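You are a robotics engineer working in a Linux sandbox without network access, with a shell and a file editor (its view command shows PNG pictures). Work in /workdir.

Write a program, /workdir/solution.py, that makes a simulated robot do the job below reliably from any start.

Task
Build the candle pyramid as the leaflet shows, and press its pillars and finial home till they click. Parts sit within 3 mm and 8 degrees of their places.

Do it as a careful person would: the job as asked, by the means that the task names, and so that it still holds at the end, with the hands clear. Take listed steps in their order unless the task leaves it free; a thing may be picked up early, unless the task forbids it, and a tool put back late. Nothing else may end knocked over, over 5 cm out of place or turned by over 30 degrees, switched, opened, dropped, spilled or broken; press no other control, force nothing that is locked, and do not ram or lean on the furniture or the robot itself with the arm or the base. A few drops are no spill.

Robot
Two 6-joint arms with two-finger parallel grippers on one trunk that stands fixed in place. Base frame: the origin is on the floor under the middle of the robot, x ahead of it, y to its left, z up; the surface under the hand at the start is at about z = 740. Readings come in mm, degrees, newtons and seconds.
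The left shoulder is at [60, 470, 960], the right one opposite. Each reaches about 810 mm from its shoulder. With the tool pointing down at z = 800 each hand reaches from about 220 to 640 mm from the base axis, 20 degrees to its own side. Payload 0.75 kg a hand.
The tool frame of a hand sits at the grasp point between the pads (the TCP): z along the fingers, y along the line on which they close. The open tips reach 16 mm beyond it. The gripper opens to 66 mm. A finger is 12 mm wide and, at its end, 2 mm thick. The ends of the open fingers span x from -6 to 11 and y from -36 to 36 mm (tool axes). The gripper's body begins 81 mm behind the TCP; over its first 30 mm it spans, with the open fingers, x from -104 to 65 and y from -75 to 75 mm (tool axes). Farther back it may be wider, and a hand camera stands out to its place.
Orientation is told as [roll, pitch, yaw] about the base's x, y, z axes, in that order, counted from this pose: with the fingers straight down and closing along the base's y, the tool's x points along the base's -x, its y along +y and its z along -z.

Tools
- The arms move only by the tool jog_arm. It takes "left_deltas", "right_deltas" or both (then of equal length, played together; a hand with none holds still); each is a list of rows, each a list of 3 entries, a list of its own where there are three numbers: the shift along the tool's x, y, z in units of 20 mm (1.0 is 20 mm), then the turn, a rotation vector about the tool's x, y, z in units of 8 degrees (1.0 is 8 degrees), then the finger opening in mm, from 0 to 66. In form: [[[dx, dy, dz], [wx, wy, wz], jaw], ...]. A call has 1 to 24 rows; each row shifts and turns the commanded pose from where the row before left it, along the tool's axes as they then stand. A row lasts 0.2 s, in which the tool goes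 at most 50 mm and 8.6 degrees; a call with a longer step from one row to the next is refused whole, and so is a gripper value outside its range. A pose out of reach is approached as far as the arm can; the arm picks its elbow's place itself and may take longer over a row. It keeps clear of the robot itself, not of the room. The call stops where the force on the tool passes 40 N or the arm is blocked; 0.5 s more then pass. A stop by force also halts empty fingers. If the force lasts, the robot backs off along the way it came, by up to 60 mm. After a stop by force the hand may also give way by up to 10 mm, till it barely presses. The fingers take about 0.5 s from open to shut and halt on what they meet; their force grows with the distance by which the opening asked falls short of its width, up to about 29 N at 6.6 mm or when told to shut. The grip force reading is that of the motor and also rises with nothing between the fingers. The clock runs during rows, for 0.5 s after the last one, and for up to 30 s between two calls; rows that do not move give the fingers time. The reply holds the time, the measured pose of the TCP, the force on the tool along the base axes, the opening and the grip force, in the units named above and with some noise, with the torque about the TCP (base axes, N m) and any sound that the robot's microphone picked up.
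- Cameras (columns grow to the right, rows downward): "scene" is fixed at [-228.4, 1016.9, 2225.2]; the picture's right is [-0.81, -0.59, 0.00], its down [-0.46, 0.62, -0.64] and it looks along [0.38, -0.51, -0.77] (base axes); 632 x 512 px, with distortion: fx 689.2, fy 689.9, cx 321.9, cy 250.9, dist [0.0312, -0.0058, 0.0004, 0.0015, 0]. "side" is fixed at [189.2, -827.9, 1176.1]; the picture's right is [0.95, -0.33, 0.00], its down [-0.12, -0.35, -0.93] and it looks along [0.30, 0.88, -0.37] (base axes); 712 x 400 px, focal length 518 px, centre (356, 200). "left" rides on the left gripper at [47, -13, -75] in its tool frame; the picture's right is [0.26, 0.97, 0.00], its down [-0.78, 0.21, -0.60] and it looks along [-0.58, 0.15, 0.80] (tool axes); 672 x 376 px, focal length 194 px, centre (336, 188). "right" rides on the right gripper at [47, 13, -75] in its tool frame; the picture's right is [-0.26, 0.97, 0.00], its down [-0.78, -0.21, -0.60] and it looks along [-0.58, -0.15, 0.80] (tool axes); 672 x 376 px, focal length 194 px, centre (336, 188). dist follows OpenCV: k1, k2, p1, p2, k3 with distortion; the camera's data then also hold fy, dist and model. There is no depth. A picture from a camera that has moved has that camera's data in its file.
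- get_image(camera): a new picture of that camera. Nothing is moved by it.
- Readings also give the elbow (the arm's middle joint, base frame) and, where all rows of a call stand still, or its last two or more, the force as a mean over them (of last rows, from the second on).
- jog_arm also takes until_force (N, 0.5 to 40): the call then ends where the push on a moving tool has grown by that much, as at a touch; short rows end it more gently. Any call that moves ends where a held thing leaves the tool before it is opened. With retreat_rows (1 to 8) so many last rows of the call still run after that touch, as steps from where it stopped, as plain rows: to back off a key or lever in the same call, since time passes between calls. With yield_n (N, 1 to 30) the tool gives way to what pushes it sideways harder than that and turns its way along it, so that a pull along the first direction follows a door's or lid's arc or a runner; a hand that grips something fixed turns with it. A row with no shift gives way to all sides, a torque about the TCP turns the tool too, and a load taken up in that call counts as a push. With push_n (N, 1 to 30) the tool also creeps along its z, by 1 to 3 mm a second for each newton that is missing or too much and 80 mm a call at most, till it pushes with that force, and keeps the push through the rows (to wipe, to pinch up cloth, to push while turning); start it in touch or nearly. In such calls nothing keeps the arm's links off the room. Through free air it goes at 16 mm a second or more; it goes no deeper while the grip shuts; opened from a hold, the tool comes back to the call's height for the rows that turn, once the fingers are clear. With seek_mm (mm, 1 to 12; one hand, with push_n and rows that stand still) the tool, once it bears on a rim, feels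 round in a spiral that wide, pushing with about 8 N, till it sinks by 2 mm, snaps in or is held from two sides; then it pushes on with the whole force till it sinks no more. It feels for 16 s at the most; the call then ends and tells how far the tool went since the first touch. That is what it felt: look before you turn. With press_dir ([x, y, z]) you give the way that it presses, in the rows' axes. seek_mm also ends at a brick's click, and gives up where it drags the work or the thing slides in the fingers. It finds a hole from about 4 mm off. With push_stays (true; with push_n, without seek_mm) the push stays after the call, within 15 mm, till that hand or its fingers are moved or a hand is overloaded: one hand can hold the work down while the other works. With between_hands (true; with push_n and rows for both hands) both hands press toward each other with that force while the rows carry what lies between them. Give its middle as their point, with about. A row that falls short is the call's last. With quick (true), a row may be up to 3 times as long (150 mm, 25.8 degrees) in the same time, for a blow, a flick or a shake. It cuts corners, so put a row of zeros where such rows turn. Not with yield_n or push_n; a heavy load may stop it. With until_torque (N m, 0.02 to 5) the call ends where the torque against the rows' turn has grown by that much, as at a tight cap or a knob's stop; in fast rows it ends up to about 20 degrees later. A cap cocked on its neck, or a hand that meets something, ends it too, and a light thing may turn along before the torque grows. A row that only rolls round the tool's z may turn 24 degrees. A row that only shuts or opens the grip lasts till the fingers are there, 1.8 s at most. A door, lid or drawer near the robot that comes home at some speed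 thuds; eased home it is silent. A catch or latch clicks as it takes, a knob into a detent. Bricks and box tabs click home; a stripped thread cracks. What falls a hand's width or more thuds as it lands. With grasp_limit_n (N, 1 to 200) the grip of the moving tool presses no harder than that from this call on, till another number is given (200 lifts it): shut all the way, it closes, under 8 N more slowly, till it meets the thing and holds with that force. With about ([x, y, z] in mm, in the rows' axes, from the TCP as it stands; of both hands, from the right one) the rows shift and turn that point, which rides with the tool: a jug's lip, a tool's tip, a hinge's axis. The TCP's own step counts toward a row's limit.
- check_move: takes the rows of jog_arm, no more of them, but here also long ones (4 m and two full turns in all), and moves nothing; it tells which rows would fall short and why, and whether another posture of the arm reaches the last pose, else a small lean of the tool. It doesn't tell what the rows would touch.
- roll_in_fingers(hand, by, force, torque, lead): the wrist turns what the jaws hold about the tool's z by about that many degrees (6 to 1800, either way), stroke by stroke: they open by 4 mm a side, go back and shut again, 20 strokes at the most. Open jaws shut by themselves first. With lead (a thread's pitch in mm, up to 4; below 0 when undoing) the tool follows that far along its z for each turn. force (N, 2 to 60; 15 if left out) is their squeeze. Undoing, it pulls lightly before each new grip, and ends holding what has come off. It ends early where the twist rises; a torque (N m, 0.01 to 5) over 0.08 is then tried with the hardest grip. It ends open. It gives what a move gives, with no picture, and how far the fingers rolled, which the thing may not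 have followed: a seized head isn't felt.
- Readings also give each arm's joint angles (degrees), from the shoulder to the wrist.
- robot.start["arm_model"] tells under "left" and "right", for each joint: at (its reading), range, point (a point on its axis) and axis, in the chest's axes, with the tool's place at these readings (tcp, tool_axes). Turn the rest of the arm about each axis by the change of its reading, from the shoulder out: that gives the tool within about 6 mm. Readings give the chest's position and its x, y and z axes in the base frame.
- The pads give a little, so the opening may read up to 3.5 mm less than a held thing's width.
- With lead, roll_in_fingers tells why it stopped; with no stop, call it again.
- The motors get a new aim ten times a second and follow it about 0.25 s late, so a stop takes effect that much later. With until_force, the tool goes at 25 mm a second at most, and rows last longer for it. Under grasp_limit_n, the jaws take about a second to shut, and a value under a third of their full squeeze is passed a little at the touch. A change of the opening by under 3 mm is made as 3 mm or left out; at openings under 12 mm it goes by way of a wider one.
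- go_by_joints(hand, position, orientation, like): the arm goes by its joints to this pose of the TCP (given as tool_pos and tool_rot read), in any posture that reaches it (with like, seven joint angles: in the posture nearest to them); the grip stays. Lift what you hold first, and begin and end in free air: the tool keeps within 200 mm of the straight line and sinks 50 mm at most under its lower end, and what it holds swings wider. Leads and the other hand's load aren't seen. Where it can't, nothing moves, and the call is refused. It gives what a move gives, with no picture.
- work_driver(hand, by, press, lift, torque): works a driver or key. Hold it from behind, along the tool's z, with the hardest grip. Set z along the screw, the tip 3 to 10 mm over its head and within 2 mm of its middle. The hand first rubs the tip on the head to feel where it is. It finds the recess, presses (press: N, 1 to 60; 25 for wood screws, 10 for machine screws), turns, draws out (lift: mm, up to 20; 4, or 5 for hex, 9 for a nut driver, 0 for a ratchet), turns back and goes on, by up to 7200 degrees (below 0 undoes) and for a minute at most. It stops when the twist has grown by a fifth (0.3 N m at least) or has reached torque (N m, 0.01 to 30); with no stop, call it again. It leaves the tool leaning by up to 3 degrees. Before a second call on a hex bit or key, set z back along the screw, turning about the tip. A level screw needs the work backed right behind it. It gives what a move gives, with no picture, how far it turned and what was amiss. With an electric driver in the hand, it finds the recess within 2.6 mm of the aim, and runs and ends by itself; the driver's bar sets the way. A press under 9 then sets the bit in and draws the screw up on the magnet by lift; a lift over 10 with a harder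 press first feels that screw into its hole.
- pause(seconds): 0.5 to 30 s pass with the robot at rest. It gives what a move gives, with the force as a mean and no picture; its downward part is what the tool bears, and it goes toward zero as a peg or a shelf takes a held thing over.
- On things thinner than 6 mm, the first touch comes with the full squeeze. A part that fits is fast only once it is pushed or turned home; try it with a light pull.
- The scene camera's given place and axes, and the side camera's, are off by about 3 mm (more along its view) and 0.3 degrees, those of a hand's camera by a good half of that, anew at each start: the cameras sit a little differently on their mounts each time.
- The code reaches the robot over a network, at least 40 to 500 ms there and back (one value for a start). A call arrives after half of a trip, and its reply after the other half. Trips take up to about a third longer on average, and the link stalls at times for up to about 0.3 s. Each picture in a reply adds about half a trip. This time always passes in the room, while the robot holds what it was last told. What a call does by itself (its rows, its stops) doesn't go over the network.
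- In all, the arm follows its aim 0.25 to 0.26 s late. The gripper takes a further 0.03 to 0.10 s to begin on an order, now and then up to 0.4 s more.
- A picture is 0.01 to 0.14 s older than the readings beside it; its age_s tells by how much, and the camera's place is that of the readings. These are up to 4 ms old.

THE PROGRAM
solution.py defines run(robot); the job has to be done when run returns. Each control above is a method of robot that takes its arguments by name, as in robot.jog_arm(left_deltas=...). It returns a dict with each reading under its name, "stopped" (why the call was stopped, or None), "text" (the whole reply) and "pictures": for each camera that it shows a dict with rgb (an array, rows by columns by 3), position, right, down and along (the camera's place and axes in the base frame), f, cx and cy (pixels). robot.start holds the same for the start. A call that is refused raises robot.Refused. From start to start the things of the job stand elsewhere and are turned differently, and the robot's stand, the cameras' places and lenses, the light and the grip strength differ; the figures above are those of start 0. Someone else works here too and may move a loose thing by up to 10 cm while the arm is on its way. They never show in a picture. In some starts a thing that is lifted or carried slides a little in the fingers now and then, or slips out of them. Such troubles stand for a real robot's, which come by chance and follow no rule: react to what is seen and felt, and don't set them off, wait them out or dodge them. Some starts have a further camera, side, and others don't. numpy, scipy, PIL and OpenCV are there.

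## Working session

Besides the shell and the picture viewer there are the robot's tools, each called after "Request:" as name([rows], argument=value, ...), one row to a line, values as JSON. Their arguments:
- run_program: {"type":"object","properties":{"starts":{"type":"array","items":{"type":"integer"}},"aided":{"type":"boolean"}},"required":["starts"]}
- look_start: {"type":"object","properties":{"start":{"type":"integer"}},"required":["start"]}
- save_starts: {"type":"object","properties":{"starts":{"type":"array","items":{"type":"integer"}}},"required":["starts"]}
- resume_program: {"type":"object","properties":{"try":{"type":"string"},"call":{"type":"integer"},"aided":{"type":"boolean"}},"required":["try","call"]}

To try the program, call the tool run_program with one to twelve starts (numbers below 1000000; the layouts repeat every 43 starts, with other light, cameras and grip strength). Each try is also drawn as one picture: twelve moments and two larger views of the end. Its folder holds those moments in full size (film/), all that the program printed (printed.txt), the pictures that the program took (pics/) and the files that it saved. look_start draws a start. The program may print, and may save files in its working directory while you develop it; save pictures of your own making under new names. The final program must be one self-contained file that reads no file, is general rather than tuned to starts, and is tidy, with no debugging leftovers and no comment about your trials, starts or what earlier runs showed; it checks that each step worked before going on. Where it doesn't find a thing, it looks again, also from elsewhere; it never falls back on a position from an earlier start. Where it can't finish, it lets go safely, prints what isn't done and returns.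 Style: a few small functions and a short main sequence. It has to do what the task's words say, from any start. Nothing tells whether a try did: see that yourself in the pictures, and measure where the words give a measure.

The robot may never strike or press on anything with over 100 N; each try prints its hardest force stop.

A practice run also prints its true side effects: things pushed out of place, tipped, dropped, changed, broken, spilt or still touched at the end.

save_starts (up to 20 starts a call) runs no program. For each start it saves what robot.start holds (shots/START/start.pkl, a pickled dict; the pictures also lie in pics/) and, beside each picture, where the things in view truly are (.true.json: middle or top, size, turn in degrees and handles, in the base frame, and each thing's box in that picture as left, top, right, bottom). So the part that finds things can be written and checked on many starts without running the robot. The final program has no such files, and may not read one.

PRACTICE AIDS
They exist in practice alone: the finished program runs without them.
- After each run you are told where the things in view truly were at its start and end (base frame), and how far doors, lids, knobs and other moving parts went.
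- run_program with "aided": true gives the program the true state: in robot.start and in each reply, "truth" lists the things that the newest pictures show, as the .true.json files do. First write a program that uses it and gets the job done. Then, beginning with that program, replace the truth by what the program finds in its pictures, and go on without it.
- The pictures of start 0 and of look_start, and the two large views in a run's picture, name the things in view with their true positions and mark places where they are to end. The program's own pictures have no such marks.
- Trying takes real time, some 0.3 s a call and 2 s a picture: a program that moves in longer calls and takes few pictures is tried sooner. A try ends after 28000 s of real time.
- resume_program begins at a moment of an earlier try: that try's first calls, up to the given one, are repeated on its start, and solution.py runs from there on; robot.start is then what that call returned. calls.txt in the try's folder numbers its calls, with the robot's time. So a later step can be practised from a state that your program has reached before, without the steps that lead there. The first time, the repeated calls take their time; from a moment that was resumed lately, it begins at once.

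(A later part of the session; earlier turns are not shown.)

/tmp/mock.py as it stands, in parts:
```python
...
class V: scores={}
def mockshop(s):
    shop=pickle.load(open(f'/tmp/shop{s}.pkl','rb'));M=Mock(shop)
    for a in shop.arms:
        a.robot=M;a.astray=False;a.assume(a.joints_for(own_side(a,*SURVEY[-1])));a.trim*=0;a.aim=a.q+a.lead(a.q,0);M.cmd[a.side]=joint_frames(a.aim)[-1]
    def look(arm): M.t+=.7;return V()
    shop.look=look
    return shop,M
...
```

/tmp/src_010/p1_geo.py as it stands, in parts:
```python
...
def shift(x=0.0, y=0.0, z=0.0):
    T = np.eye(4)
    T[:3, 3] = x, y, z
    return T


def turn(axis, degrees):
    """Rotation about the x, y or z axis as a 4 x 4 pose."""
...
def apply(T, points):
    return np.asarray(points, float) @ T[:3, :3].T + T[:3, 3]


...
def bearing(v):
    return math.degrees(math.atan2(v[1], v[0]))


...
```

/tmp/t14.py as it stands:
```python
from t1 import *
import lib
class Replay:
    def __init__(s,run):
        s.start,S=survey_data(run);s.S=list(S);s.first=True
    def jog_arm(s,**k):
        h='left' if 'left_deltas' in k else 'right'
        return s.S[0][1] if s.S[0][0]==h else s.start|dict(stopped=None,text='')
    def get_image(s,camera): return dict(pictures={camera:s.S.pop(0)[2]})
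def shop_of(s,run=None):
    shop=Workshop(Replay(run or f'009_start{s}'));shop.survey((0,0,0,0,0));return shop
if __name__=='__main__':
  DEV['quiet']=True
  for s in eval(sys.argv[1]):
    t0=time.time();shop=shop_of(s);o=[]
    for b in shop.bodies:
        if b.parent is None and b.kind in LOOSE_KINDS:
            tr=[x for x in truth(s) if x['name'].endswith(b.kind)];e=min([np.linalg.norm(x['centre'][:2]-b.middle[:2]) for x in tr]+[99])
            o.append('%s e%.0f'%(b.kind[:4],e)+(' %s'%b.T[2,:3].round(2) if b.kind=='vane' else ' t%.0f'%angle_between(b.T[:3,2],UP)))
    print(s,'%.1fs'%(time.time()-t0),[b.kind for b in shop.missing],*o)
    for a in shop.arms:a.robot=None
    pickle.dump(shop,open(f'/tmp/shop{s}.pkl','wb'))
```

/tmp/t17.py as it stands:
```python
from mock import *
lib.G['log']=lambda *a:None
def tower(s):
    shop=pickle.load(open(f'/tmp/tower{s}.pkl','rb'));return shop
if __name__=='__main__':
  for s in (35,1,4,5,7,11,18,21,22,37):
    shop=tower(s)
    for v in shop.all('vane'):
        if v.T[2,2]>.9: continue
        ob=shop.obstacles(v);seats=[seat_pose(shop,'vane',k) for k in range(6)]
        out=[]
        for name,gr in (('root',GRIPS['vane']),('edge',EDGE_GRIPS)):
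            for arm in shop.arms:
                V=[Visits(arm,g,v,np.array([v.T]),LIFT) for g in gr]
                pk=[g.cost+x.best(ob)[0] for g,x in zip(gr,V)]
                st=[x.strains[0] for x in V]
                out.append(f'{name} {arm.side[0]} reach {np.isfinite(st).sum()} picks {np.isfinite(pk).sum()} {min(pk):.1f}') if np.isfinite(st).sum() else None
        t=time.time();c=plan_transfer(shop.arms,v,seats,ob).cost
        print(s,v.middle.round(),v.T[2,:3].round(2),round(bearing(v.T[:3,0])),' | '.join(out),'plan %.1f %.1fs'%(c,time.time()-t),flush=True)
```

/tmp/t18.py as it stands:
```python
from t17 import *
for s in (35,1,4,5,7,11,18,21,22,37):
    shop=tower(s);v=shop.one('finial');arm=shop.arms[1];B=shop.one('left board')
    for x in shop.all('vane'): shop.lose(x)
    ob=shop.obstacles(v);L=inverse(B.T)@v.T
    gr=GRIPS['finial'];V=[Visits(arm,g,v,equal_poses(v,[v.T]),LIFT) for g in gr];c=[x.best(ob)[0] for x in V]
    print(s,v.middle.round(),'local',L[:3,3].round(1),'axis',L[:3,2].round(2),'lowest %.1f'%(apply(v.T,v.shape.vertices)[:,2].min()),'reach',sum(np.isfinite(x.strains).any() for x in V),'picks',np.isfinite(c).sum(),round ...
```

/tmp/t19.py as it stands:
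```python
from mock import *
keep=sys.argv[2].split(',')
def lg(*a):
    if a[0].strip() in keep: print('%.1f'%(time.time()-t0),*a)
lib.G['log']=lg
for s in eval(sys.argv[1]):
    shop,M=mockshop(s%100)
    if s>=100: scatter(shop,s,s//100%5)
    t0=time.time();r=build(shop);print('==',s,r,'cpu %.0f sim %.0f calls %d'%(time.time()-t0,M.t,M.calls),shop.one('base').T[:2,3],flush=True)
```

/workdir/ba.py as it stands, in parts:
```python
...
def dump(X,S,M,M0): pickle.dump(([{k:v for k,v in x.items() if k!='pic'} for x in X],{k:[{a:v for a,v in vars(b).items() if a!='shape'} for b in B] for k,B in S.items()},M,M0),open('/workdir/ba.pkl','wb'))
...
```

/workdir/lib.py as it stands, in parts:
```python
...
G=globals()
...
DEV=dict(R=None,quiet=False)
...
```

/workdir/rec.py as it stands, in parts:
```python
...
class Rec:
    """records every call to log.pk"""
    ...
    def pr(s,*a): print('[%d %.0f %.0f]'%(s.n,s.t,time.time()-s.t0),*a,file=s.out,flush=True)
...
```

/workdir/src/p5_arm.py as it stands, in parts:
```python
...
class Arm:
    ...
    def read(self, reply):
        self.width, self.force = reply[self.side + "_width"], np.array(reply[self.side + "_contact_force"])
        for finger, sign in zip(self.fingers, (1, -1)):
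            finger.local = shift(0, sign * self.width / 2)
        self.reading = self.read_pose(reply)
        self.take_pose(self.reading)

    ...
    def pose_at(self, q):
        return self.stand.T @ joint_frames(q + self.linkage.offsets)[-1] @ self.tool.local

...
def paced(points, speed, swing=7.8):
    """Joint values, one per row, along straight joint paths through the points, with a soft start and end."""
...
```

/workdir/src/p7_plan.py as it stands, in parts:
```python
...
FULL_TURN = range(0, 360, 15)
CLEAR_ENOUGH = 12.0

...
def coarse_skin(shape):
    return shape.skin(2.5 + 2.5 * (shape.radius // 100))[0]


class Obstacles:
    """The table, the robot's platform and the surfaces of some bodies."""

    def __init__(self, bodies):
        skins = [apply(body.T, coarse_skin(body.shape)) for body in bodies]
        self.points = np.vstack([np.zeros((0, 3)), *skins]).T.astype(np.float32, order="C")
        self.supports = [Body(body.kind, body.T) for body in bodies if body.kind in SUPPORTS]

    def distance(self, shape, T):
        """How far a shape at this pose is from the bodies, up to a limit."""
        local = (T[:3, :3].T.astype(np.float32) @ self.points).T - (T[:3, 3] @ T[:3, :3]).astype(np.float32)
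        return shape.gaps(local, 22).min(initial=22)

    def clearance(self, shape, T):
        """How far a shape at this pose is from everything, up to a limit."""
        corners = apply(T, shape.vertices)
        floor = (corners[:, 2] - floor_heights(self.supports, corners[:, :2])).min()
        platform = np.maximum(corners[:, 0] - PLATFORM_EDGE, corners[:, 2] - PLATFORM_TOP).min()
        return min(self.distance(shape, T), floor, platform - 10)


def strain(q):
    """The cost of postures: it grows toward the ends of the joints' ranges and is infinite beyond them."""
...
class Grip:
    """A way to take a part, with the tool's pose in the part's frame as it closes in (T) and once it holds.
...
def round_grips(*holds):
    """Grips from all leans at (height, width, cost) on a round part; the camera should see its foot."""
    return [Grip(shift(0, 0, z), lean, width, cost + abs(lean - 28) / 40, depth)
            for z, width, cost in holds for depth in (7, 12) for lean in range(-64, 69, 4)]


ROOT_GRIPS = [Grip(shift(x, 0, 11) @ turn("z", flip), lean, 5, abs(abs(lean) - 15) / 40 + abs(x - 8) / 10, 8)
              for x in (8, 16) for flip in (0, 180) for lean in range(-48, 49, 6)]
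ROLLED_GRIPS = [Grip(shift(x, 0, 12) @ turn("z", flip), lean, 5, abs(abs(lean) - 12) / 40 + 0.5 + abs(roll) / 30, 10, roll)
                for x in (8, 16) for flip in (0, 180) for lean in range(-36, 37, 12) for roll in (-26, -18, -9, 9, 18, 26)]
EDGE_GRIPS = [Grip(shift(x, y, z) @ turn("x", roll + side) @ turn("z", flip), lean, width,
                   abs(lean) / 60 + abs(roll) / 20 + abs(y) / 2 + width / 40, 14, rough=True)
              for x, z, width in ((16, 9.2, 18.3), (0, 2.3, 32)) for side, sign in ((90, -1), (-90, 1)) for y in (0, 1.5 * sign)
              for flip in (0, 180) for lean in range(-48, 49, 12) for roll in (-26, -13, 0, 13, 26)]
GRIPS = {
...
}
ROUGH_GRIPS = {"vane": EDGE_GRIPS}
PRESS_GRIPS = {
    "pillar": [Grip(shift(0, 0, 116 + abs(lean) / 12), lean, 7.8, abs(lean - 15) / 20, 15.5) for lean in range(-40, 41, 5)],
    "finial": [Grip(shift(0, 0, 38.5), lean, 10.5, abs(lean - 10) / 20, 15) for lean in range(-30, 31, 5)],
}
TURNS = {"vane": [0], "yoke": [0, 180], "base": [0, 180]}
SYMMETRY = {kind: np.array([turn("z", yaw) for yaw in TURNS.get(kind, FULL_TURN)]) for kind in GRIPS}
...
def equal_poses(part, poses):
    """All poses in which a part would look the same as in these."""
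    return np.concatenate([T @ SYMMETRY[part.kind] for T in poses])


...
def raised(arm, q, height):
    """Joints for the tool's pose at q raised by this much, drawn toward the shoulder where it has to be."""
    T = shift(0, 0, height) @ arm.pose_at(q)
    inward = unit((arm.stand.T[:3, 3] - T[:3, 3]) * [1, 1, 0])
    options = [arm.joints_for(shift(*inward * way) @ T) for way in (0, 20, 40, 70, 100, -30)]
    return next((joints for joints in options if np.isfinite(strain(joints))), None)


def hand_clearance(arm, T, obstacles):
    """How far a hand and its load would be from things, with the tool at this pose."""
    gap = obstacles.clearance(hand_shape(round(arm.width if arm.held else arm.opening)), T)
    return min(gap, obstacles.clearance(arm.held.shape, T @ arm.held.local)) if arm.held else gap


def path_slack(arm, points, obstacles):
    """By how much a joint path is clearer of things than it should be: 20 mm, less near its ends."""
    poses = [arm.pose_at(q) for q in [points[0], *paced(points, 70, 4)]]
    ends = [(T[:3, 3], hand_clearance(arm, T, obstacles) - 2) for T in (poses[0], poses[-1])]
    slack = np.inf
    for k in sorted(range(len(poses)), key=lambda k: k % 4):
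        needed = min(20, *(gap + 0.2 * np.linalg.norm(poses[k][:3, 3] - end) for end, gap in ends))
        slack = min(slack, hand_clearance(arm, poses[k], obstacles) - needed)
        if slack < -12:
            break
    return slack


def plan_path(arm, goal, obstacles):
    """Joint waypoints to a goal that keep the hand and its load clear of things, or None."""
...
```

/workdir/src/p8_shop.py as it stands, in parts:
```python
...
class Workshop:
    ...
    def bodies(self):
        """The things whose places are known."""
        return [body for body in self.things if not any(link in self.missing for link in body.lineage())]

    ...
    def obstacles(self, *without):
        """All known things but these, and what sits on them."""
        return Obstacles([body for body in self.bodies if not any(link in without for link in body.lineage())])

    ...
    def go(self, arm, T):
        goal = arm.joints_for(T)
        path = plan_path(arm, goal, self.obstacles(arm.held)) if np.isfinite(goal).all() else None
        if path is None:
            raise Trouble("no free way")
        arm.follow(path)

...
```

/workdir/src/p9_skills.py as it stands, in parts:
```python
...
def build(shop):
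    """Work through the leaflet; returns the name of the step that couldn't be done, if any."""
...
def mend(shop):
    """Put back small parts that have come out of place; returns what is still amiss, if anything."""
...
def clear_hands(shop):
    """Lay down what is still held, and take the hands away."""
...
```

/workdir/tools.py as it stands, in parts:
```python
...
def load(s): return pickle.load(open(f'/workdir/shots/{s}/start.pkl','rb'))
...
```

```bash
cd /workdir; cat > /tmp/ed.py <<'E'
def sub(p,*pairs):
    p='/workdir/src/'+p;s=open(p).read()
    for a,b in pairs:
        assert s.count(a)==1,(p,a,s.count(a))
        s=s.replace(a,b)
    open(p,'w').write(s)
def between(p,a,b,new):
    p='/workdir/src/'+p;s=open(p).read();i=s.index(a);j=s.index(b,i) if b else len(s)
    open(p,'w').write(s[:i]+new+s[j:])
E
cd /tmp; python3 - <<'E'
from ed import *
sub('p7_plan.py',('CLEAR_ENOUGH = 12.0','CLEAR_ENOUGH, BRUSH = 12.0, 1.5'),
('''    """The table, the robot's platform and the surfaces of some bodies."""''','''    """The table, the robot's platform and the surfaces of some bodies. What things lie on may be brushed."""'''),
('skins = [apply(body.T, coarse_skin(body.shape)) for body in bodies]','skins = [apply(body.T, coarse_skin(body.shape)) - UP * BRUSH * (body.kind in SUPPORTS) for body in bodies]'),
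('corners[:, :2])).min()\n','corners[:, :2])).min() + BRUSH\n'),
('''    return np.concatenate([T @ SYMMETRY[part.kind] for T in poses])''','''    if part.kind not in TURNS:
        poses = [T @ turn("z", bearing(T[2])) for T in poses]
    return np.concatenate([T @ SYMMETRY[part.kind] for T in poses])'''),
('''            for z, width, cost in holds for depth in (7, 12) for lean in range(-64, 69, 4)]
''','''            for z, width, cost in holds for depth in (7, 12) for lean in range(-64, 69, 4)]


def side_grips(*holds):
    """Rough grips at (height, width) on a round part that lies on its side."""
    return [Grip(shift(0, 0, z), sign * lean, width, abs(lean - 90) / 40, 13, rough=True)
            for z, width in holds for sign in (1, -1) for lean in range(42, 139, 12)]
'''),
('ROUGH_GRIPS = {"vane": EDGE_GRIPS}','''ROUGH_GRIPS = {
    "fir": side_grips((14, 11), (34, 18.2)), "toadstool": side_grips((18, 16), (34, 24)),
    "snowman": side_grips((20, 22), (36, 16.5)), "candle": side_grips((20, 13.8), (45, 13.8)),
    "pillar": side_grips((45, 15), (75, 12)), "spindle": side_grips((80, 5.2), (114, 14.4)),
    "vane": EDGE_GRIPS, "finial": side_grips((5, 14.6), (19, 10.2), (32.5, 14.8)),
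}'''),
('range(-48, 49, 12) for roll in (-26, -13','range(-54, 55, 9) for roll in (-26, -13'))
E
sed -i 's/^lib.G\[.log.\]=lg/lib.G["log"]=lg;lib.G["TRIES"]=3/' t19.py
export OMP_NUM_THREADS=1 OPENBLAS_NUM_THREADS=1; python3 t18.py;(timeout 500 python3 t19.py "(7,22,1,4,5)" TROUBLE,rotor,handier > m1.txt 2>&1 &) ; timeout 500 python3 t19.py "(37,35,11,18,21)" TROUBLE,rotor,handier > m2.txt 2>&1; sleep 15; cut -c1-170 m1.txt m2.txt
```

```text
35 [435. 312. 758.] local [-84.9 -30.    7.6] axis [ 0.09 -0.99  0.09] lowest 748.3 reach 106 picks 59 0.4 plan 2.2
1 [618. 183. 758.] local [ 40.  -20.2   7.9] axis [-0.25 -0.97  0.08] lowest 748.6 reach 33 picks 0 inf plan inf
4 [512. 322. 757.] local [-15.3 -35.8   8.4] axis [ 0.27 -0.96  0.05] lowest 749.0 reach 72 picks 9 2.3 plan 4.3
5 [505. 192. 748.] local [ -45.4 -124.2   -0.7] axis [-0.69 -0.73  0.04] lowest 739.9 reach 115 picks 2 1.3 plan 4.5
7 [510. 232. 748.] local [  11.1 -138.2   -0.9] axis [-0.97  0.22  0.03] lowest 739.7 reach 136 picks 10 2.6 plan 4.6
11 [592. 281. 757.] local [-18.4 -54.9   7.6] axis [0.82 0.56 0.06] lowest 748.2 reach 28 picks 6 2.4 plan 4.2
18 [547. 108. 752.] local [-37.4 -80.8   9.8] axis [ 0.06 -0.96 -0.27] lowest 740.9 reach 0 picks 0 inf plan inf
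21 [346. 195. 748.] local [-112.1 -123.    -0.8] axis [-0.89 -0.45  0.02] lowest 739.8 reach 136 picks 0 inf plan inf
22 [588. 324. 757.] local [-48.9  34.8   7.3] axis [0.55 0.83 0.08] lowest 748.0 reach 67 picks 33 0.9 plan 2.5
37 [494. 151. 748.] local [ -63.9 -107.2    0.2] axis [-0.93 -0.36 -0.02] lowest 740.1 reach 126 picks 4 1.1 plan 5.5
19.2   handier 16 of 48 2.0 3.65 18.3
36.3   handier 14 of 24 2.1 0.86 14.8
== 7 None cpu 38 sim 659 calls 307 [359.82  59.84]
16.7   handier 18 of 48 2.3 3.26 18.3
28.6   handier 17 of 48 2.4 14.9 18.3
29.6   handier 48 of 48 2.4 8.44 18.3
30.0 TROUBLE vane 2 no free way
30.3 TROUBLE vane 2 no free way
30.6 TROUBLE vane 2 no free way
== 22 vane 2 cpu 31 sim 470 calls 220 [467.64  24.29]
19.3   handier 18 of 48 2.1 2.39 18.3
27.5   rotor 30 2.2761439373595573
38.9   handier 17 of 24 2.0 1.67 14.8
== 1 None cpu 41 sim 677 calls 312 [413.85 -23.88]
21.3   handier 20 of 48 1.9 3.03 18.3
36.4   handier 21 of 48 2.0 2.67 18.3
== 4 None cpu 43 sim 652 calls 304 [359.8   83.81]
1.6 TROUBLE fir 1 no free way
21.3   handier 20 of 48 2.0 2.77 18.3
41.3   handier 19 of 24 2.1 0.92 14.8
== 5 None cpu 43 sim 680 calls 310 [407.82  24.05]
18.0   handier 17 of 48 2.0 5.28 18.3
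35.9   handier 19 of 24 2.1 1.49 14.8
36.1 TROUBLE finial 1 no free way
47.3   handier 19 of 24 2.1 1.49 14.8
47.6 TROUBLE finial 1 no free way
58.1   handier 19 of 24 2.1 1.49 14.8
58.4 TROUBLE finial 1 no free way
== 37 finial 1 cpu 58 sim 606 calls 274 [419.73   5.64]
27.0   handier 19 of 48 2.0 3.03 18.3
44.6   handier 14 of 48 2.1 3.04 18.3
47.6 TROUBLE finial 1 no free way
48.4 TROUBLE finial 1 no free way
49.2 TROUBLE finial 1 no free way
== 35 finial 1 cpu 49 sim 607 calls 283 [354.05  78.  ]
19.9   handier 18 of 48 1.9 2.25 18.3
35.3   handier 17 of 48 2.2 2.32 18.3
52.5   handier 13 of 24 2.1 0.81 14.8
== 11 None cpu 54 sim 680 calls 313 [407.96  47.77]
22.1   handier 16 of 48 2.1 11.01 18.3
23.3   handier 48 of 48 2.1 10.99 18.3
42.2   handier 15 of 24 2.1 2.26 14.6
== 18 None cpu 44 sim 697 calls 311 [407.78 -11.85]
23.6   handier 15 of 48 2.0 2.02 18.3
46.6   handier 15 of 24 2.0 1.33 14.6
46.9 TROUBLE finial 1 no free way
63.6   handier 15 of 24 2.0 1.33 14.6
63.9 TROUBLE finial 1 no free way
79.6   handier 15 of 24 2.0 1.33 14.6
79.9 TROUBLE finial 1 no free way
== 21 finial 1 cpu 80 sim 606 calls 278 [371.93  29.92]
```

```bash
cd /tmp; cat > t20.py <<'E'
from mock import *
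lib.G['log']=lambda *a:None;lib.G['TRIES']=2
_pp=lib.plan_path
def pp(arm,goal,ob):
    r=_pp(arm,goal,ob)
    if r is None:
        A,B=arm.tool.T,arm.pose_at(goal)
        print(arm.side,arm.held and arm.held.kind,'from',A[:3,3].round(),A[:3,2],arm.q.round(),'to',B[:3,3].round(),B[:3,2],goal.round(),'clear',round(hand_clearance(arm,A,ob),1),round(hand_clearance(arm,B,ob),1),[[raised(arm,q,h) is not None for h in (30,70,120,180,250)] for q in (arm.q,goal)],flush=True)
        for a in arm.robot.shop.arms:a.robot_=a.robot
        CASES.append((arm.side,arm.q,goal))
        shop=arm.robot.shop;M=arm.robot;lk=shop.look;del shop.look
        for a in shop.arms:a.robot=None;del a.robot_
        pickle.dump((shop,arm,goal),open(f'/tmp/path{s}.pkl','wb'));raise StopIteration
    return r
lib.G['plan_path']=pp;CASES=[]
for s in eval(sys.argv[1]):
    shop,M=mockshop(s);print(s,end=' ')
    try: build(shop)
    except StopIteration: pass
E
export OMP_NUM_THREADS=1 OPENBLAS_NUM_THREADS=1; (python3 t20.py "(22,5,37)" > m1.txt 2>&1 &) ; python3 t20.py "(35,21)" > m2.txt 2>&1; sleep 3; cat m1.txt m2.txt
```

```text
22 left vane from [690. 146. 792.] [ 0.64 -0.28 -0.71] [-27.  61.  52.   5.  23. -13.] to [504. 219. 768.] [ 0.7   0.1  -0.71] [ -41.   39.  106.   85.   33. -128.] clear 22.0 1.8 [[True, True, True, True, True], [True, True, True, True, True]]
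5 right fir from [ 606. -292.  825.] [ 0.41  0.05 -0.91] [19. 39. 81. -7. 39. 19.] to [397.  52. 853.] [ 0.22  0.35 -0.91] [56. 45. 62.  3. 50. -1.] clear 12.6 18.5 [[True, True, True, True, True], [True, True, True, True, True]]
37 left None from [412.  -8. 965.] [-0.28 -0.41 -0.87] [-44.  50.  34. -31.  92.  80.] to [496. 152. 794.] [-0.18 -0.07 -0.98] [-32.  54.  56. -10.  79. -50.] clear 8.1 9.4 [[True, True, True, True, False], [True, True, True, True, True]]
35 left None from [381. 103. 967.] [-0.15 -0.14 -0.98] [-44.  27.  70. -11.  83. -84.] to [448. 274. 795.] [-0.25  0.52 -0.81] [-35.  50.  69.  18.  91.  52.] clear 13.6 3.6 [[True, True, True, True, False], [True, True, True, True, True]]
21 left None from [368.   2. 971.] [-0.   -0.21 -0.98] [-54.  35.  56.  -9.  77.  41.] to [366. 206. 795.] [-0.02 -0.01 -1.  ] [-40.  26. 108.  -4.  44. -66.] clear 15.1 4.8 [[True, True, True, True, False], [True, True, True, True, True]]
```

```bash
cd /tmp; python3 - <<'E'
from ed import *
between('p7_plan.py','def path_slack',None,'''class Way:
    """The way of a hand and its load to a goal. It should keep 20 mm clear of things, less near its ends."""

    def __init__(self, arm, goal, obstacles):
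        self.arm, self.goal, self.obstacles = arm, goal, obstacles
        self.ends = [(T[:3, 3], hand_clearance(arm, T, obstacles) - 2) for T in map(arm.pose_at, (arm.q, goal))]

    def slack(self, points):
        """By how much a joint path is clearer of things than it should be."""
        poses, slack = [self.arm.pose_at(q) for q in paced(points, 70, 4)], np.inf
        for k in sorted(range(len(poses)), key=lambda k: k % 4):
            needed = min(20, *(gap + 0.2 * np.linalg.norm(poses[k][:3, 3] - end) for end, gap in self.ends))
            slack = min(slack, hand_clearance(self.arm, poses[k], self.obstacles) - needed)
            if slack < -6:
                break
        return slack

    def over_the_top(self):
        """Paths that rise, cross and come down again, the lowest first."""
        heights = (0, 30, 70, 120, 180, 250)
        starts, goals = ([raised(self.arm, q, height) if height else q for height in heights] for q in (self.arm.q, self.goal))
        for i, j in sorted(itertools.product(range(len(heights)), repeat=2), key=sum):
            if starts[i] is not None and goals[j] is not None:
                yield [starts[i]][:i] + [goals[j]][:j] + [self.goal]

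    def detour(self, slack):
        """A path that is found by branching out at random from both ends, or None."""
        random, trees = np.random.default_rng(0), ([[self.arm.q]], [[self.goal]])
        for k in range(500):
            branch = trees[k % 2][random.integers(len(trees[k % 2]))]
            q = branch[-1] + random.normal(0, (10, 10, 14, 8, 12, 10)) * random.uniform(0.2, 1.2)
            if np.isfinite(strain(q)) and self.slack([branch[-1], q]) >= slack:
                trees[k % 2].append(branch + [q])
                for other in sorted(trees[1 - k % 2], key=lambda other: np.linalg.norm(other[-1] - q) + 30 * len(other))[:2]:
                    if self.slack([q, other[-1]]) >= slack:
                        return (other + [q] + branch[::-1] if k % 2 else branch + [q] + other[::-1])[1:]
        return None

    def path(self):
        """Joint waypoints to the goal, or None."""
        best = (-5.0, None)
        for path in self.over_the_top():
            best = max(best, (self.slack([self.arm.q, *path]), path), key=lambda option: option[0])
            if best[0] >= 0:
                return path
        return self.detour(0) or best[1] or self.detour(-5)

''')
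sub('p8_shop.py',('plan_path(arm, goal, self.obstacles(arm.held))','Way(arm, goal, self.obstacles(arm.held)).path()'))
E
cat > t21.py <<'E'
from mock import *
for s in (22,5,37,35,21):
    shop,arm,goal=pickle.load(open(f'/tmp/path{s}.pkl','rb'));t=time.time();w=Way(arm,goal,shop.obstacles(arm.held));p=w.path()
    print(s,'%.1f'%(time.time()-t),p and [arm.pose_at(q)[:3,3].round() for q in p],p and w.slack([arm.q,*p]))
E
export OMP_NUM_THREADS=1 OPENBLAS_NUM_THREADS=1; python3 t21.py
```

```text
22 0.5 [array([705., 154., 859.]), array([573., 242., 828.]), array([537., 218., 802.]), array([504., 219., 768.])] 2.0
5 0.8 [array([ 453., -293., 1051.]), array([ 453., -308., 1014.]), array([ 423., -244.,  849.]), array([475., -23., 937.]), array([388.,  57., 866.]), array([397.,  52., 853.])] 1.1479971446386443
37 0.3 [array([ 412.,    6., 1025.]), array([ 412.,  -25., 1140.]), array([561., 318., 839.]), array([496., 152., 794.])] 0.7565308417308749
35 0.3 [array([ 413.,   53., 1084.]), array([606., 345., 888.]), array([472., 263., 801.]), array([448., 274., 795.])] 2.0
21 0.3 [array([ 510.,   17., 1099.]), array([ 384.,  125., 1486.]), array([249., 337., 822.]), array([366., 206., 795.])] 0.0882568359375
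```

```bash
cd /tmp; python3 - <<'E'
from ed import *
sub('p7_plan.py',('''            if np.isfinite(strain(q)) and self.slack([branch[-1], q]) >= slack:''','''            near = min(np.linalg.norm(self.arm.pose_at(q)[:3, 3] - end) for end, _ in self.ends) < 200
            if near and np.isfinite(strain(q)) and self.slack([branch[-1], q]) >= slack:'''),
('''                        return (other + [q] + branch[::-1] if k % 2 else branch + [q] + other[::-1])[1:]
        return None
''','''                        return self.shortened(other + [q] + branch[::-1] if k % 2 else branch + [q] + other[::-1], slack)
        return None

    def shortened(self, points, slack):
        """The waypoints after the first that can't be left out."""
        k = next((k for k in range(len(points) - 1, 1, -1) if self.slack([points[0], points[k]]) >= slack), 1)
        return [points[k]] + (self.shortened(points[k:], slack) if k < len(points) - 1 else [])
'''))
E
export OMP_NUM_THREADS=1 OPENBLAS_NUM_THREADS=1; python3 t21.py; (timeout 500 python3 t19.py "(22,5,37)" TROUBLE,rotor,handier > m1.txt 2>&1 &) ; timeout 500 python3 t19.py "(35,21,18)" TROUBLE,rotor,handier > m2.txt 2>&1; sleep 15; cut -c1-170 m1.txt m2.txt
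```

```text
22 0.5 [array([705., 154., 859.]), array([573., 242., 828.]), array([504., 219., 768.])] 1.8600616455078125
5 3.0 [array([ 610., -281.,  882.]), array([ 665., -273.,  979.]), array([390.,  81., 898.]), array([397.,  52., 853.])] -4.550509183497587
37 0.4 [array([ 412.,  -25., 1140.]), array([561., 318., 839.]), array([496., 152., 794.])] 0.7048628869580504
35 0.4 [array([ 413.,   53., 1084.]), array([606., 345., 888.]), array([448., 274., 795.])] 2.0
21 0.5 [array([293., 110., 994.]), array([249., 337., 822.]), array([366., 206., 795.])] 1.1512390713797807
12.4   handier 18 of 48 2.3 3.26 18.3
22.2   handier 17 of 48 2.4 14.9 18.3
23.1   handier 48 of 48 2.4 8.44 18.3
33.2   handier 17 of 48 2.4 2.19 18.3
40.0   rotor 30 2.312679359669348
== 22 None cpu 42 sim 694 calls 320 [467.64  24.29]
17.6   handier 20 of 48 2.0 2.77 18.3
31.7   handier 20 of 24 2.1 0.92 14.8
== 5 None cpu 33 sim 682 calls 309 [407.82  24.05]
14.6   handier 17 of 48 2.0 5.28 18.3
29.6   handier 19 of 24 2.1 1.49 14.8
== 37 None cpu 31 sim 683 calls 308 [419.73   5.64]
19.8   handier 19 of 48 2.0 3.03 18.3
32.6   handier 14 of 48 2.1 3.04 18.3
== 35 None cpu 36 sim 654 calls 305 [354.05  78.  ]
16.4   handier 15 of 48 2.0 2.02 18.3
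34.5   handier 14 of 24 2.0 1.31 14.6
== 21 None cpu 36 sim 677 calls 310 [371.93  29.92]
16.3   handier 16 of 48 2.1 11.01 18.3
17.1   handier 48 of 48 2.1 10.99 18.3
29.5   handier 15 of 24 2.1 2.26 14.6
== 18 None cpu 31 sim 697 calls 311 [407.78 -11.85]
```

```bash
cd /workdir; cat > devsol.py <<'E'
import sys; sys.path.insert(0,'/workdir')
import lib
from lib import *
from rec import Rec
import traceback
_press=lib.press_home
def press(shop,part):
    part.presses=getattr(part,'presses',0)+1
    try: _press(shop,part)
    finally:
        if part.presses>=2: part.clicked=True
lib.G['press_home']=press
def run(robot):
    R=DEV['R']=Rec(robot);start=int(os.getcwd().split('start')[-1])
    DEV['skip']=['fir','toadstool','snowman','candle']
    try: lib.run(R)
    except Exception: R.pr(traceback.format_exc())
    print('ok',R.t)
E
cp devsol.py solution.py
cd /tmp; cat > t22.py <<'E'
from mock import *
lib.G['log']=lambda *a:None
shop,M=mockshop(7);lib.G['matches']=lambda v,b,w:{x:(30,.6) for x in w}
V.arm=shop.arms[0]
print(build(shop),mend(shop));clear_hands(shop);print([a.tool.T[:3,3] for a in shop.arms],M.t)
E
export OMP_NUM_THREADS=1 OPENBLAS_NUM_THREADS=1; python3 t22.py
```

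```text
None 
[array([ 300.02, -499.91,  989.98]), array([300.02, 499.94, 990.01])] 686.5000000000094
```

Request:
run_program(starts=[3,6,10,12,15,19,26,29])

```text
start 3: the program ran to its end; ended at 558 s after 374 calls; force stops 0; side effects: pyramid vane is still touched; picture: runs/012_start3/film.png
truly, at the start (base frame, mm): pyramid base middle [490.0, 29.0, 755.0], turned 85.0 degrees; turntable middle [332.0, -176.0, 769.0], turned -116.0 degrees; wooden fir middle [419.0, -202.0, 776.0], turned 175.0 degrees; toadstool middle [430.0, -322.0, 770.0], turned 31.0 degrees; snowman middle [373.0, -301.0, 774.0], turned -26.0 degrees; pyramid candle middle [494.0, -138.0, 782.0], turned -92.0 degrees; pyramid candle middle [492.0, -200.0, 782.0], turned -92.0 degrees; pyramid candle middle [490.0, -262.0, 782.0], turned -92.0 degrees; pyramid candle middle [488.0, -324.0, 782.0], turned -92.0 degrees; brass spindle middle [570.0, -331.0, 817.0], turned -92.0 degrees; yoke middle [523.0, 319.0, 761.0], turned -2.0 degrees; rotor hub middle [366.0, 329.0, 762.0], turned -145.0 degrees; vane middle [356.0, 452.0, 754.0], turned -17.0 degrees; vane middle [602.0, 247.0, 751.0], turned 63.0 degrees; vane middle [443.0, 427.0, 766.0], turned -92.0 degrees; vane middle [491.0, 425.0, 766.0], turned -92.0 degrees
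truly, at the end (base frame, mm): pyramid base middle [355.0, 27.0, 755.0], turned 123.0 degrees; turntable middle [355.0, 27.0, 777.0], turned -30.0 degrees; wooden fir middle [419.0, -202.0, 776.0], turned 175.0 degrees; toadstool middle [430.0, -322.0, 770.0], turned 31.0 degrees; snowman middle [373.0, -301.0, 774.0], turned -27.0 degrees; pyramid candle middle [494.0, -139.0, 782.0], turned -92.0 degrees; pyramid candle middle [492.0, -201.0, 782.0], turned -92.0 degrees; pyramid candle middle [490.0, -263.0, 782.0], turned -92.0 degrees; pyramid candle middle [488.0, -325.0, 782.0], turned -92.0 degrees; brass spindle middle [354.0, 25.0, 846.0], turned 36.0 degrees; yoke middle [353.0, 24.0, 876.0], turned -54.0 degrees; rotor hub middle [352.0, 22.0, 914.0], turned -106.0 degrees; vane middle [356.0, 452.0, 754.0], turned -17.0 degrees; vane middle [325.0, -36.0, 935.0], turned -113.0 degrees; vane middle [443.0, 427.0, 766.0], turned -92.0 degrees; vane middle [491.0, 425.0, 766.0], turned -92.0 degrees
  r = _umath_linalg.det(a, signature=signature)
ok 557.4

start 6: the program ran to its end; ended at 217 s after 126 calls; force stops 0; side effects: none; picture: runs/012_start6/film.png
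truly, at the start (base frame, mm): pyramid base middle [551.0, -55.0, 755.0], turned -91.0 degrees; turntable middle [363.0, -253.0, 769.0], turned -106.0 degrees; wooden fir middle [354.0, -361.0, 768.0], turned -62.0 degrees; toadstool middle [452.0, -365.0, 770.0], turned 133.0 degrees; snowman middle [487.0, -408.0, 774.0], turned -177.0 degrees; pyramid candle middle [545.0, -240.0, 782.0], turned -90.0 degrees; pyramid candle middle [545.0, -302.0, 782.0], turned -90.0 degrees; pyramid candle middle [545.0, -364.0, 782.0], turned -90.0 degrees; pyramid candle middle [545.0, -426.0, 782.0], turned -90.0 degrees; brass spindle middle [627.0, -430.0, 817.0], turned -90.0 degrees; yoke middle [581.0, 222.0, 761.0], turned 6.0 degrees; rotor hub middle [402.0, 170.0, 762.0], turned 85.0 degrees; vane middle [348.0, 385.0, 747.0], turned -127.0 degrees; vane middle [438.0, 313.0, 766.0], turned -84.0 degrees; vane middle [486.0, 318.0, 766.0], turned -84.0 degrees; vane middle [534.0, 323.0, 766.0], turned -84.0 degrees
truly, at the end (base frame, mm): pyramid base middle [551.0, -55.0, 755.0], turned -91.0 degrees; turntable middle [363.0, -253.0, 769.0], turned -106.0 degrees; wooden fir middle [354.0, -361.0, 768.0], turned -62.0 degrees; toadstool middle [452.0, -365.0, 770.0], turned 133.0 degrees; snowman middle [487.0, -408.0, 774.0], turned -177.0 degrees; pyramid candle middle [545.0, -240.0, 782.0], turned -90.0 degrees; pyramid candle middle [545.0, -302.0, 782.0], turned -90.0 degrees; pyramid candle middle [545.0, -364.0, 782.0], turned -90.0 degrees; pyramid candle middle [545.0, -426.0, 782.0], turned -90.0 degrees; brass spindle middle [627.0, -430.0, 817.0], turned -90.0 degrees; yoke middle [581.0, 222.0, 761.0], turned 6.0 degrees; rotor hub middle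 [402.0, 170.0, 762.0], turned 85.0 degrees; vane middle [348.0, 385.0, 747.0], turned -127.0 degrees; vane middle [438.0, 313.0, 766.0], turned -84.0 degrees; vane middle [488.0, 319.0, 767.0], turned -81.0 degrees; vane middle [534.0, 323.0, 766.0], turned -84.0 degrees
Not done: finding all the parts, and what comes after.
ok 217.4

start 10: the program ran to its end; ended at 223 s after 126 calls; force stops 0; side effects: none; picture: runs/012_start10/film.png
truly, at the start (base frame, mm): pyramid base middle [555.0, 65.0, 755.0], turned -84.0 degrees; turntable middle [428.0, -119.0, 769.0], turned 170.0 degrees; wooden fir middle [371.0, -338.0, 776.0], turned 89.0 degrees; toadstool middle [460.0, -299.0, 770.0], turned -16.0 degrees; snowman middle [424.0, -253.0, 774.0], turned 131.0 degrees; pyramid candle middle [546.0, -137.0, 782.0], turned -94.0 degrees; pyramid candle middle [541.0, -199.0, 782.0], turned -94.0 degrees; pyramid candle middle [536.0, -260.0, 782.0], turned -94.0 degrees; pyramid candle middle [532.0, -322.0, 782.0], turned -94.0 degrees; brass spindle middle [614.0, -332.0, 817.0], turned -94.0 degrees; yoke middle [568.0, 322.0, 761.0], turned 0.0 degrees; rotor hub middle [386.0, 268.0, 762.0], turned -80.0 degrees; vane middle [372.0, 432.0, 758.0], turned 40.0 degrees; vane middle [436.0, 427.0, 766.0], turned -90.0 degrees; vane middle [484.0, 427.0, 766.0], turned -90.0 degrees; vane middle [532.0, 427.0, 766.0], turned -90.0 degrees
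truly, at the end (base frame, mm): pyramid base middle [555.0, 65.0, 755.0], turned -84.0 degrees; turntable middle [428.0, -119.0, 769.0], turned 170.0 degrees; wooden fir middle [371.0, -338.0, 776.0], turned 89.0 degrees; toadstool middle [460.0, -299.0, 770.0], turned -16.0 degrees; snowman middle [424.0, -253.0, 774.0], turned 131.0 degrees; pyramid candle middle [546.0, -137.0, 782.0], turned -94.0 degrees; pyramid candle middle [541.0, -199.0, 782.0], turned -94.0 degrees; pyramid candle middle [536.0, -260.0, 782.0], turned -94.0 degrees; pyramid candle middle [532.0, -322.0, 782.0], turned -94.0 degrees; brass spindle middle [614.0, -332.0, 817.0], turned -94.0 degrees; yoke middle [568.0, 322.0, 761.0], turned 0.0 degrees; rotor hub middle [386.0, 268.0, 762.0], turned -80.0 degrees; vane middle [372.0, 432.0, 758.0], turned 40.0 degrees; vane middle [436.0, 427.0, 766.0], turned -90.0 degrees; vane middle [484.0, 427.0, 766.0], turned -90.0 degrees; vane middle [532.0, 427.0, 766.0], turned -90.0 degrees
Not done: finding all the parts, and what comes after.
ok 222.9

start 12: the program ran to its end; ended at 272 s after 199 calls; force stops 0; side effects: none; picture: runs/012_start12/film.png
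truly, at the start (base frame, mm): pyramid base middle [495.0, 41.0, 755.0], turned -95.0 degrees; turntable middle [361.0, -169.0, 769.0], turned -171.0 degrees; wooden fir middle [324.0, -300.0, 776.0], turned 33.0 degrees; toadstool middle [371.0, -420.0, 770.0], turned -123.0 degrees; snowman middle [397.0, -295.0, 774.0], turned 13.0 degrees; pyramid candle middle [505.0, -208.0, 782.0], turned -92.0 degrees; pyramid candle middle [502.0, -270.0, 782.0], turned -92.0 degrees; pyramid candle middle [500.0, -332.0, 782.0], turned -92.0 degrees; pyramid candle middle [498.0, -394.0, 782.0], turned -92.0 degrees; brass spindle middle [580.0, -401.0, 817.0], turned -92.0 degrees; yoke middle [527.0, 285.0, 761.0], turned -3.0 degrees; rotor hub middle [333.0, 217.0, 762.0], turned -72.0 degrees; vane middle [325.0, 294.0, 754.0], turned -6.0 degrees; vane middle [400.0, 396.0, 766.0], turned -93.0 degrees; vane middle [448.0, 394.0, 766.0], turned -93.0 degrees; vane middle [496.0, 391.0, 766.0], turned -93.0 degrees
truly, at the end (base frame, mm): pyramid base middle [354.0, 30.0, 755.0], turned -56.0 degrees; turntable middle [354.0, 31.0, 777.0], turned 140.0 degrees; wooden fir middle [324.0, -300.0, 776.0], turned 33.0 degrees; toadstool middle [371.0, -420.0, 770.0], turned -123.0 degrees; snowman middle [397.0, -295.0, 774.0], turned 13.0 degrees; pyramid candle middle [505.0, -208.0, 782.0], turned -92.0 degrees; pyramid candle middle [502.0, -270.0, 782.0], turned -92.0 degrees; pyramid candle middle [500.0, -332.0, 782.0], turned -92.0 degrees; pyramid candle middle [498.0, -394.0, 782.0], turned -92.0 degrees; brass spindle middle [580.0, -401.0, 817.0], turned -92.0 degrees; yoke middle [390.0, 206.0, 753.0], turned -102.0 degrees; rotor hub middle [333.0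, 217.0, 762.0], turned -72.0 degrees; vane middle [325.0, 294.0, 754.0], turned -6.0 degrees; vane middle [400.0, 396.0, 766.0], turned -93.0 degrees; vane middle [448.0, 394.0, 766.0], turned -93.0 degrees; vane middle [496.0, 391.0, 766.0], turned -93.0 degrees
Not done: yoke 1, and what comes after.
ok 272.2

start 15: the program ran to its end; ended at 522 s after 283 calls; force stops 0; side effects: none; picture: runs/012_start15/film.png
truly, at the start (base frame, mm): pyramid base middle [565.0, 21.0, 755.0], turned -177.0 degrees; turntable middle [395.0, -246.0, 769.0], turned -19.0 degrees; wooden fir middle [397.0, -471.0, 768.0], turned 96.0 degrees; toadstool middle [494.0, -442.0, 770.0], turned 127.0 degrees; snowman middle [451.0, -354.0, 774.0], turned 43.0 degrees; pyramid candle middle [545.0, -240.0, 782.0], turned -90.0 degrees; pyramid candle middle [545.0, -302.0, 782.0], turned -90.0 degrees; pyramid candle middle [545.0, -364.0, 782.0], turned -90.0 degrees; pyramid candle middle [545.0, -426.0, 782.0], turned -90.0 degrees; brass spindle middle [627.0, -430.0, 817.0], turned -90.0 degrees; yoke middle [588.0, 236.0, 761.0], turned -1.0 degrees; rotor hub middle [422.0, 224.0, 762.0], turned -32.0 degrees; vane middle [366.0, 356.0, 750.0], turned 53.0 degrees; vane middle [458.0, 344.0, 766.0], turned -91.0 degrees; vane middle [506.0, 343.0, 766.0], turned -91.0 degrees; vane middle [554.0, 342.0, 766.0], turned -91.0 degrees
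truly, at the end (base frame, mm): pyramid base middle [411.0, 21.0, 755.0], turned 156.0 degrees; turntable middle [411.0, 21.0, 777.0], turned 56.0 degrees; wooden fir middle [397.0, -471.0, 768.0], turned 96.0 degrees; toadstool middle [494.0, -442.0, 770.0], turned 127.0 degrees; snowman middle [451.0, -354.0, 774.0], turned 43.0 degrees; pyramid candle middle [545.0, -240.0, 782.0], turned -90.0 degrees; pyramid candle middle [545.0, -302.0, 782.0], turned -90.0 degrees; pyramid candle middle [545.0, -364.0, 782.0], turned -90.0 degrees; pyramid candle middle [545.0, -426.0, 782.0], turned -90.0 degrees; brass spindle middle [410.0, 21.0, 846.0], turned -50.0 degrees; yoke middle [410.0, 21.0, 875.0], turned -24.0 degrees; rotor hub middle [416.0, 219.0, 762.0], turned -44.0 degrees; vane middle [366.0, 356.0, 750.0], turned 53.0 degrees; vane middle [458.0, 344.0, 766.0], turned -91.0 degrees; vane middle [506.0, 343.0, 766.0], turned -91.0 degrees; vane middle [554.0, 342.0, 766.0], turned -91.0 degrees
Not done: hub 1, and what comes after.
ok 521.5

start 19: the program ran to its end; ended at 357 s after 240 calls; force stops 0; side effects: none; picture: runs/012_start19/film.png
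truly, at the start (base frame, mm): pyramid base middle [572.0, -80.0, 755.0], turned 178.0 degrees; turntable middle [376.0, -279.0, 769.0], turned 176.0 degrees; wooden fir middle [372.0, -376.0, 776.0], turned -5.0 degrees; toadstool middle [516.0, -526.0, 762.0], turned -108.0 degrees; snowman middle [461.0, -409.0, 774.0], turned 11.0 degrees; pyramid candle middle [545.0, -290.0, 782.0], turned -90.0 degrees; pyramid candle middle [545.0, -352.0, 782.0], turned -90.0 degrees; pyramid candle middle [545.0, -414.0, 782.0], turned -90.0 degrees; pyramid candle middle [545.0, -476.0, 782.0], turned -90.0 degrees; brass spindle middle [627.0, -480.0, 817.0], turned -90.0 degrees; yoke middle [579.0, 190.0, 761.0], turned 7.0 degrees; rotor hub middle [418.0, 111.0, 762.0], turned -60.0 degrees; vane middle [388.0, 272.0, 766.0], turned -83.0 degrees; vane middle [435.0, 278.0, 766.0], turned -83.0 degrees; vane middle [644.0, 99.0, 754.0], turned 43.0 degrees; vane middle [531.0, 290.0, 766.0], turned -83.0 degrees
truly, at the end (base frame, mm): pyramid base middle [407.0, -40.0, 755.0], turned 148.0 degrees; turntable middle [407.0, -41.0, 777.0], turned 136.0 degrees; wooden fir middle [372.0, -376.0, 776.0], turned -5.0 degrees; toadstool middle [516.0, -526.0, 762.0], turned -108.0 degrees; snowman middle [461.0, -409.0, 774.0], turned 11.0 degrees; pyramid candle middle [545.0, -290.0, 782.0], turned -90.0 degrees; pyramid candle middle [545.0, -352.0, 782.0], turned -90.0 degrees; pyramid candle middle [545.0, -414.0, 782.0], turned -90.0 degrees; pyramid candle middle [545.0, -476.0, 782.0], turned -90.0 degrees; brass spindle middle [407.0, -41.0, 846.0], turned -26.0 degrees; yoke middle [407.0, -41.0, 875.0], turned -32.0 degrees; rotor hub middle [407.0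, -40.0, 914.0], turned -129.0 degrees; vane middle [388.0, 272.0, 766.0], turned -83.0 degrees; vane middle [435.0, 278.0, 766.0], turned -83.0 degrees; vane middle [644.0, 100.0, 754.0], turned 43.0 degrees; vane middle [530.0, 290.0, 766.0], turned -83.0 degrees
Not done: vane 1, and what comes after.
ok 356.6

start 26: the program ran to its end; ended at 430 s after 283 calls; force stops 0; side effects: none; picture: runs/012_start26/film.png
truly, at the start (base frame, mm): pyramid base middle [512.0, 8.0, 755.0], turned -94.0 degrees; turntable middle [326.0, -160.0, 769.0], turned 123.0 degrees; wooden fir middle [431.0, -253.0, 776.0], turned -76.0 degrees; toadstool middle [381.0, -410.0, 770.0], turned 113.0 degrees; snowman middle [359.0, -363.0, 774.0], turned 67.0 degrees; pyramid candle middle [494.0, -191.0, 782.0], turned -91.0 degrees; pyramid candle middle [493.0, -253.0, 782.0], turned -91.0 degrees; pyramid candle middle [492.0, -315.0, 782.0], turned -91.0 degrees; pyramid candle middle [491.0, -377.0, 782.0], turned -91.0 degrees; brass spindle middle [574.0, -382.0, 817.0], turned -91.0 degrees; yoke middle [533.0, 231.0, 761.0], turned -5.0 degrees; rotor hub middle [331.0, 237.0, 762.0], turned 105.0 degrees; vane middle [328.0, 390.0, 755.0], turned -37.0 degrees; vane middle [411.0, 348.0, 766.0], turned -95.0 degrees; vane middle [458.0, 343.0, 766.0], turned -95.0 degrees; vane middle [506.0, 339.0, 766.0], turned -95.0 degrees
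truly, at the end (base frame, mm): pyramid base middle [358.0, 39.0, 755.0], turned -58.0 degrees; turntable middle [358.0, 39.0, 777.0], turned -165.0 degrees; wooden fir middle [431.0, -253.0, 776.0], turned -76.0 degrees; toadstool middle [381.0, -410.0, 770.0], turned 113.0 degrees; snowman middle [359.0, -363.0, 774.0], turned 67.0 degrees; pyramid candle middle [494.0, -191.0, 782.0], turned -91.0 degrees; pyramid candle middle [493.0, -253.0, 782.0], turned -91.0 degrees; pyramid candle middle [492.0, -315.0, 782.0], turned -91.0 degrees; pyramid candle middle [491.0, -377.0, 782.0], turned -91.0 degrees; brass spindle middle [357.0, 39.0, 846.0], turned -57.0 degrees; yoke middle [358.0, 39.0, 876.0], turned -58.0 degrees; rotor hub middle [543.0, 474.0, 754.0], turned 134.0 degrees; vane middle [328.0, 390.0, 755.0], turned -37.0 degrees; vane middle [411.0, 348.0, 766.0], turned -95.0 degrees; vane middle [458.0, 343.0, 766.0], turned -95.0 degrees; vane middle [506.0, 339.0, 766.0], turned -95.0 degrees
Not done: hub 1, and what comes after.
ok 430.3

start 29: the program ran to its end; ended at 749 s after 587 calls; force stops 0; side effects: pyramid board a is still touched; picture: runs/012_start29/film.png
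truly, at the start (base frame, mm): pyramid base middle [549.0, 117.0, 755.0], turned -87.0 degrees; turntable middle [356.0, -166.0, 761.0], turned 48.0 degrees; wooden fir middle [391.0, -302.0, 776.0], turned 16.0 degrees; toadstool middle [598.0, -221.0, 770.0], turned -7.0 degrees; snowman middle [476.0, -273.0, 774.0], turned -110.0 degrees; pyramid candle middle [560.0, -93.0, 782.0], turned -89.0 degrees; pyramid candle middle [561.0, -155.0, 782.0], turned -89.0 degrees; pyramid candle middle [562.0, -217.0, 782.0], turned -89.0 degrees; pyramid candle middle [563.0, -279.0, 782.0], turned -89.0 degrees; brass spindle middle [645.0, -282.0, 817.0], turned -89.0 degrees; yoke middle [571.0, 359.0, 761.0], turned -3.0 degrees; rotor hub middle [374.0, 364.0, 762.0], turned -71.0 degrees; vane middle [376.0, 528.0, 751.0], turned -122.0 degrees; vane middle [444.0, 470.0, 766.0], turned -93.0 degrees; vane middle [492.0, 468.0, 766.0], turned -93.0 degrees; vane middle [540.0, 465.0, 766.0], turned -93.0 degrees
truly, at the end (base frame, mm): pyramid base middle [414.0, 41.0, 755.0], turned -56.0 degrees; turntable middle [414.0, 42.0, 777.0], turned 56.0 degrees; wooden fir middle [391.0, -302.0, 776.0], turned 16.0 degrees; toadstool middle [598.0, -221.0, 770.0], turned -7.0 degrees; snowman middle [476.0, -273.0, 774.0], turned -110.0 degrees; pyramid candle middle [560.0, -93.0, 782.0], turned -89.0 degrees; pyramid candle middle [561.0, -155.0, 782.0], turned -89.0 degrees; pyramid candle middle [562.0, -217.0, 782.0], turned -89.0 degrees; pyramid candle middle [563.0, -279.0, 782.0], turned -89.0 degrees; brass spindle middle [414.0, 41.0, 846.0], turned 59.0 degrees; yoke middle [414.0, 41.0, 875.0], turned -56.0 degrees; rotor hub middle [414.0, 40.0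, 914.0], turned -69.0 degrees; vane middle [376.0, -7.0, 922.0], turned -129.0 degrees; vane middle [443.0, 249.0, 841.0], turned 147.0 degrees; vane middle [415.0, 214.0, 858.0], turned 147.0 degrees; vane middle [386.0, 179.0, 875.0], turned 147.0 degrees
Not done: vane 2, and what comes after.
ok 748.7
```

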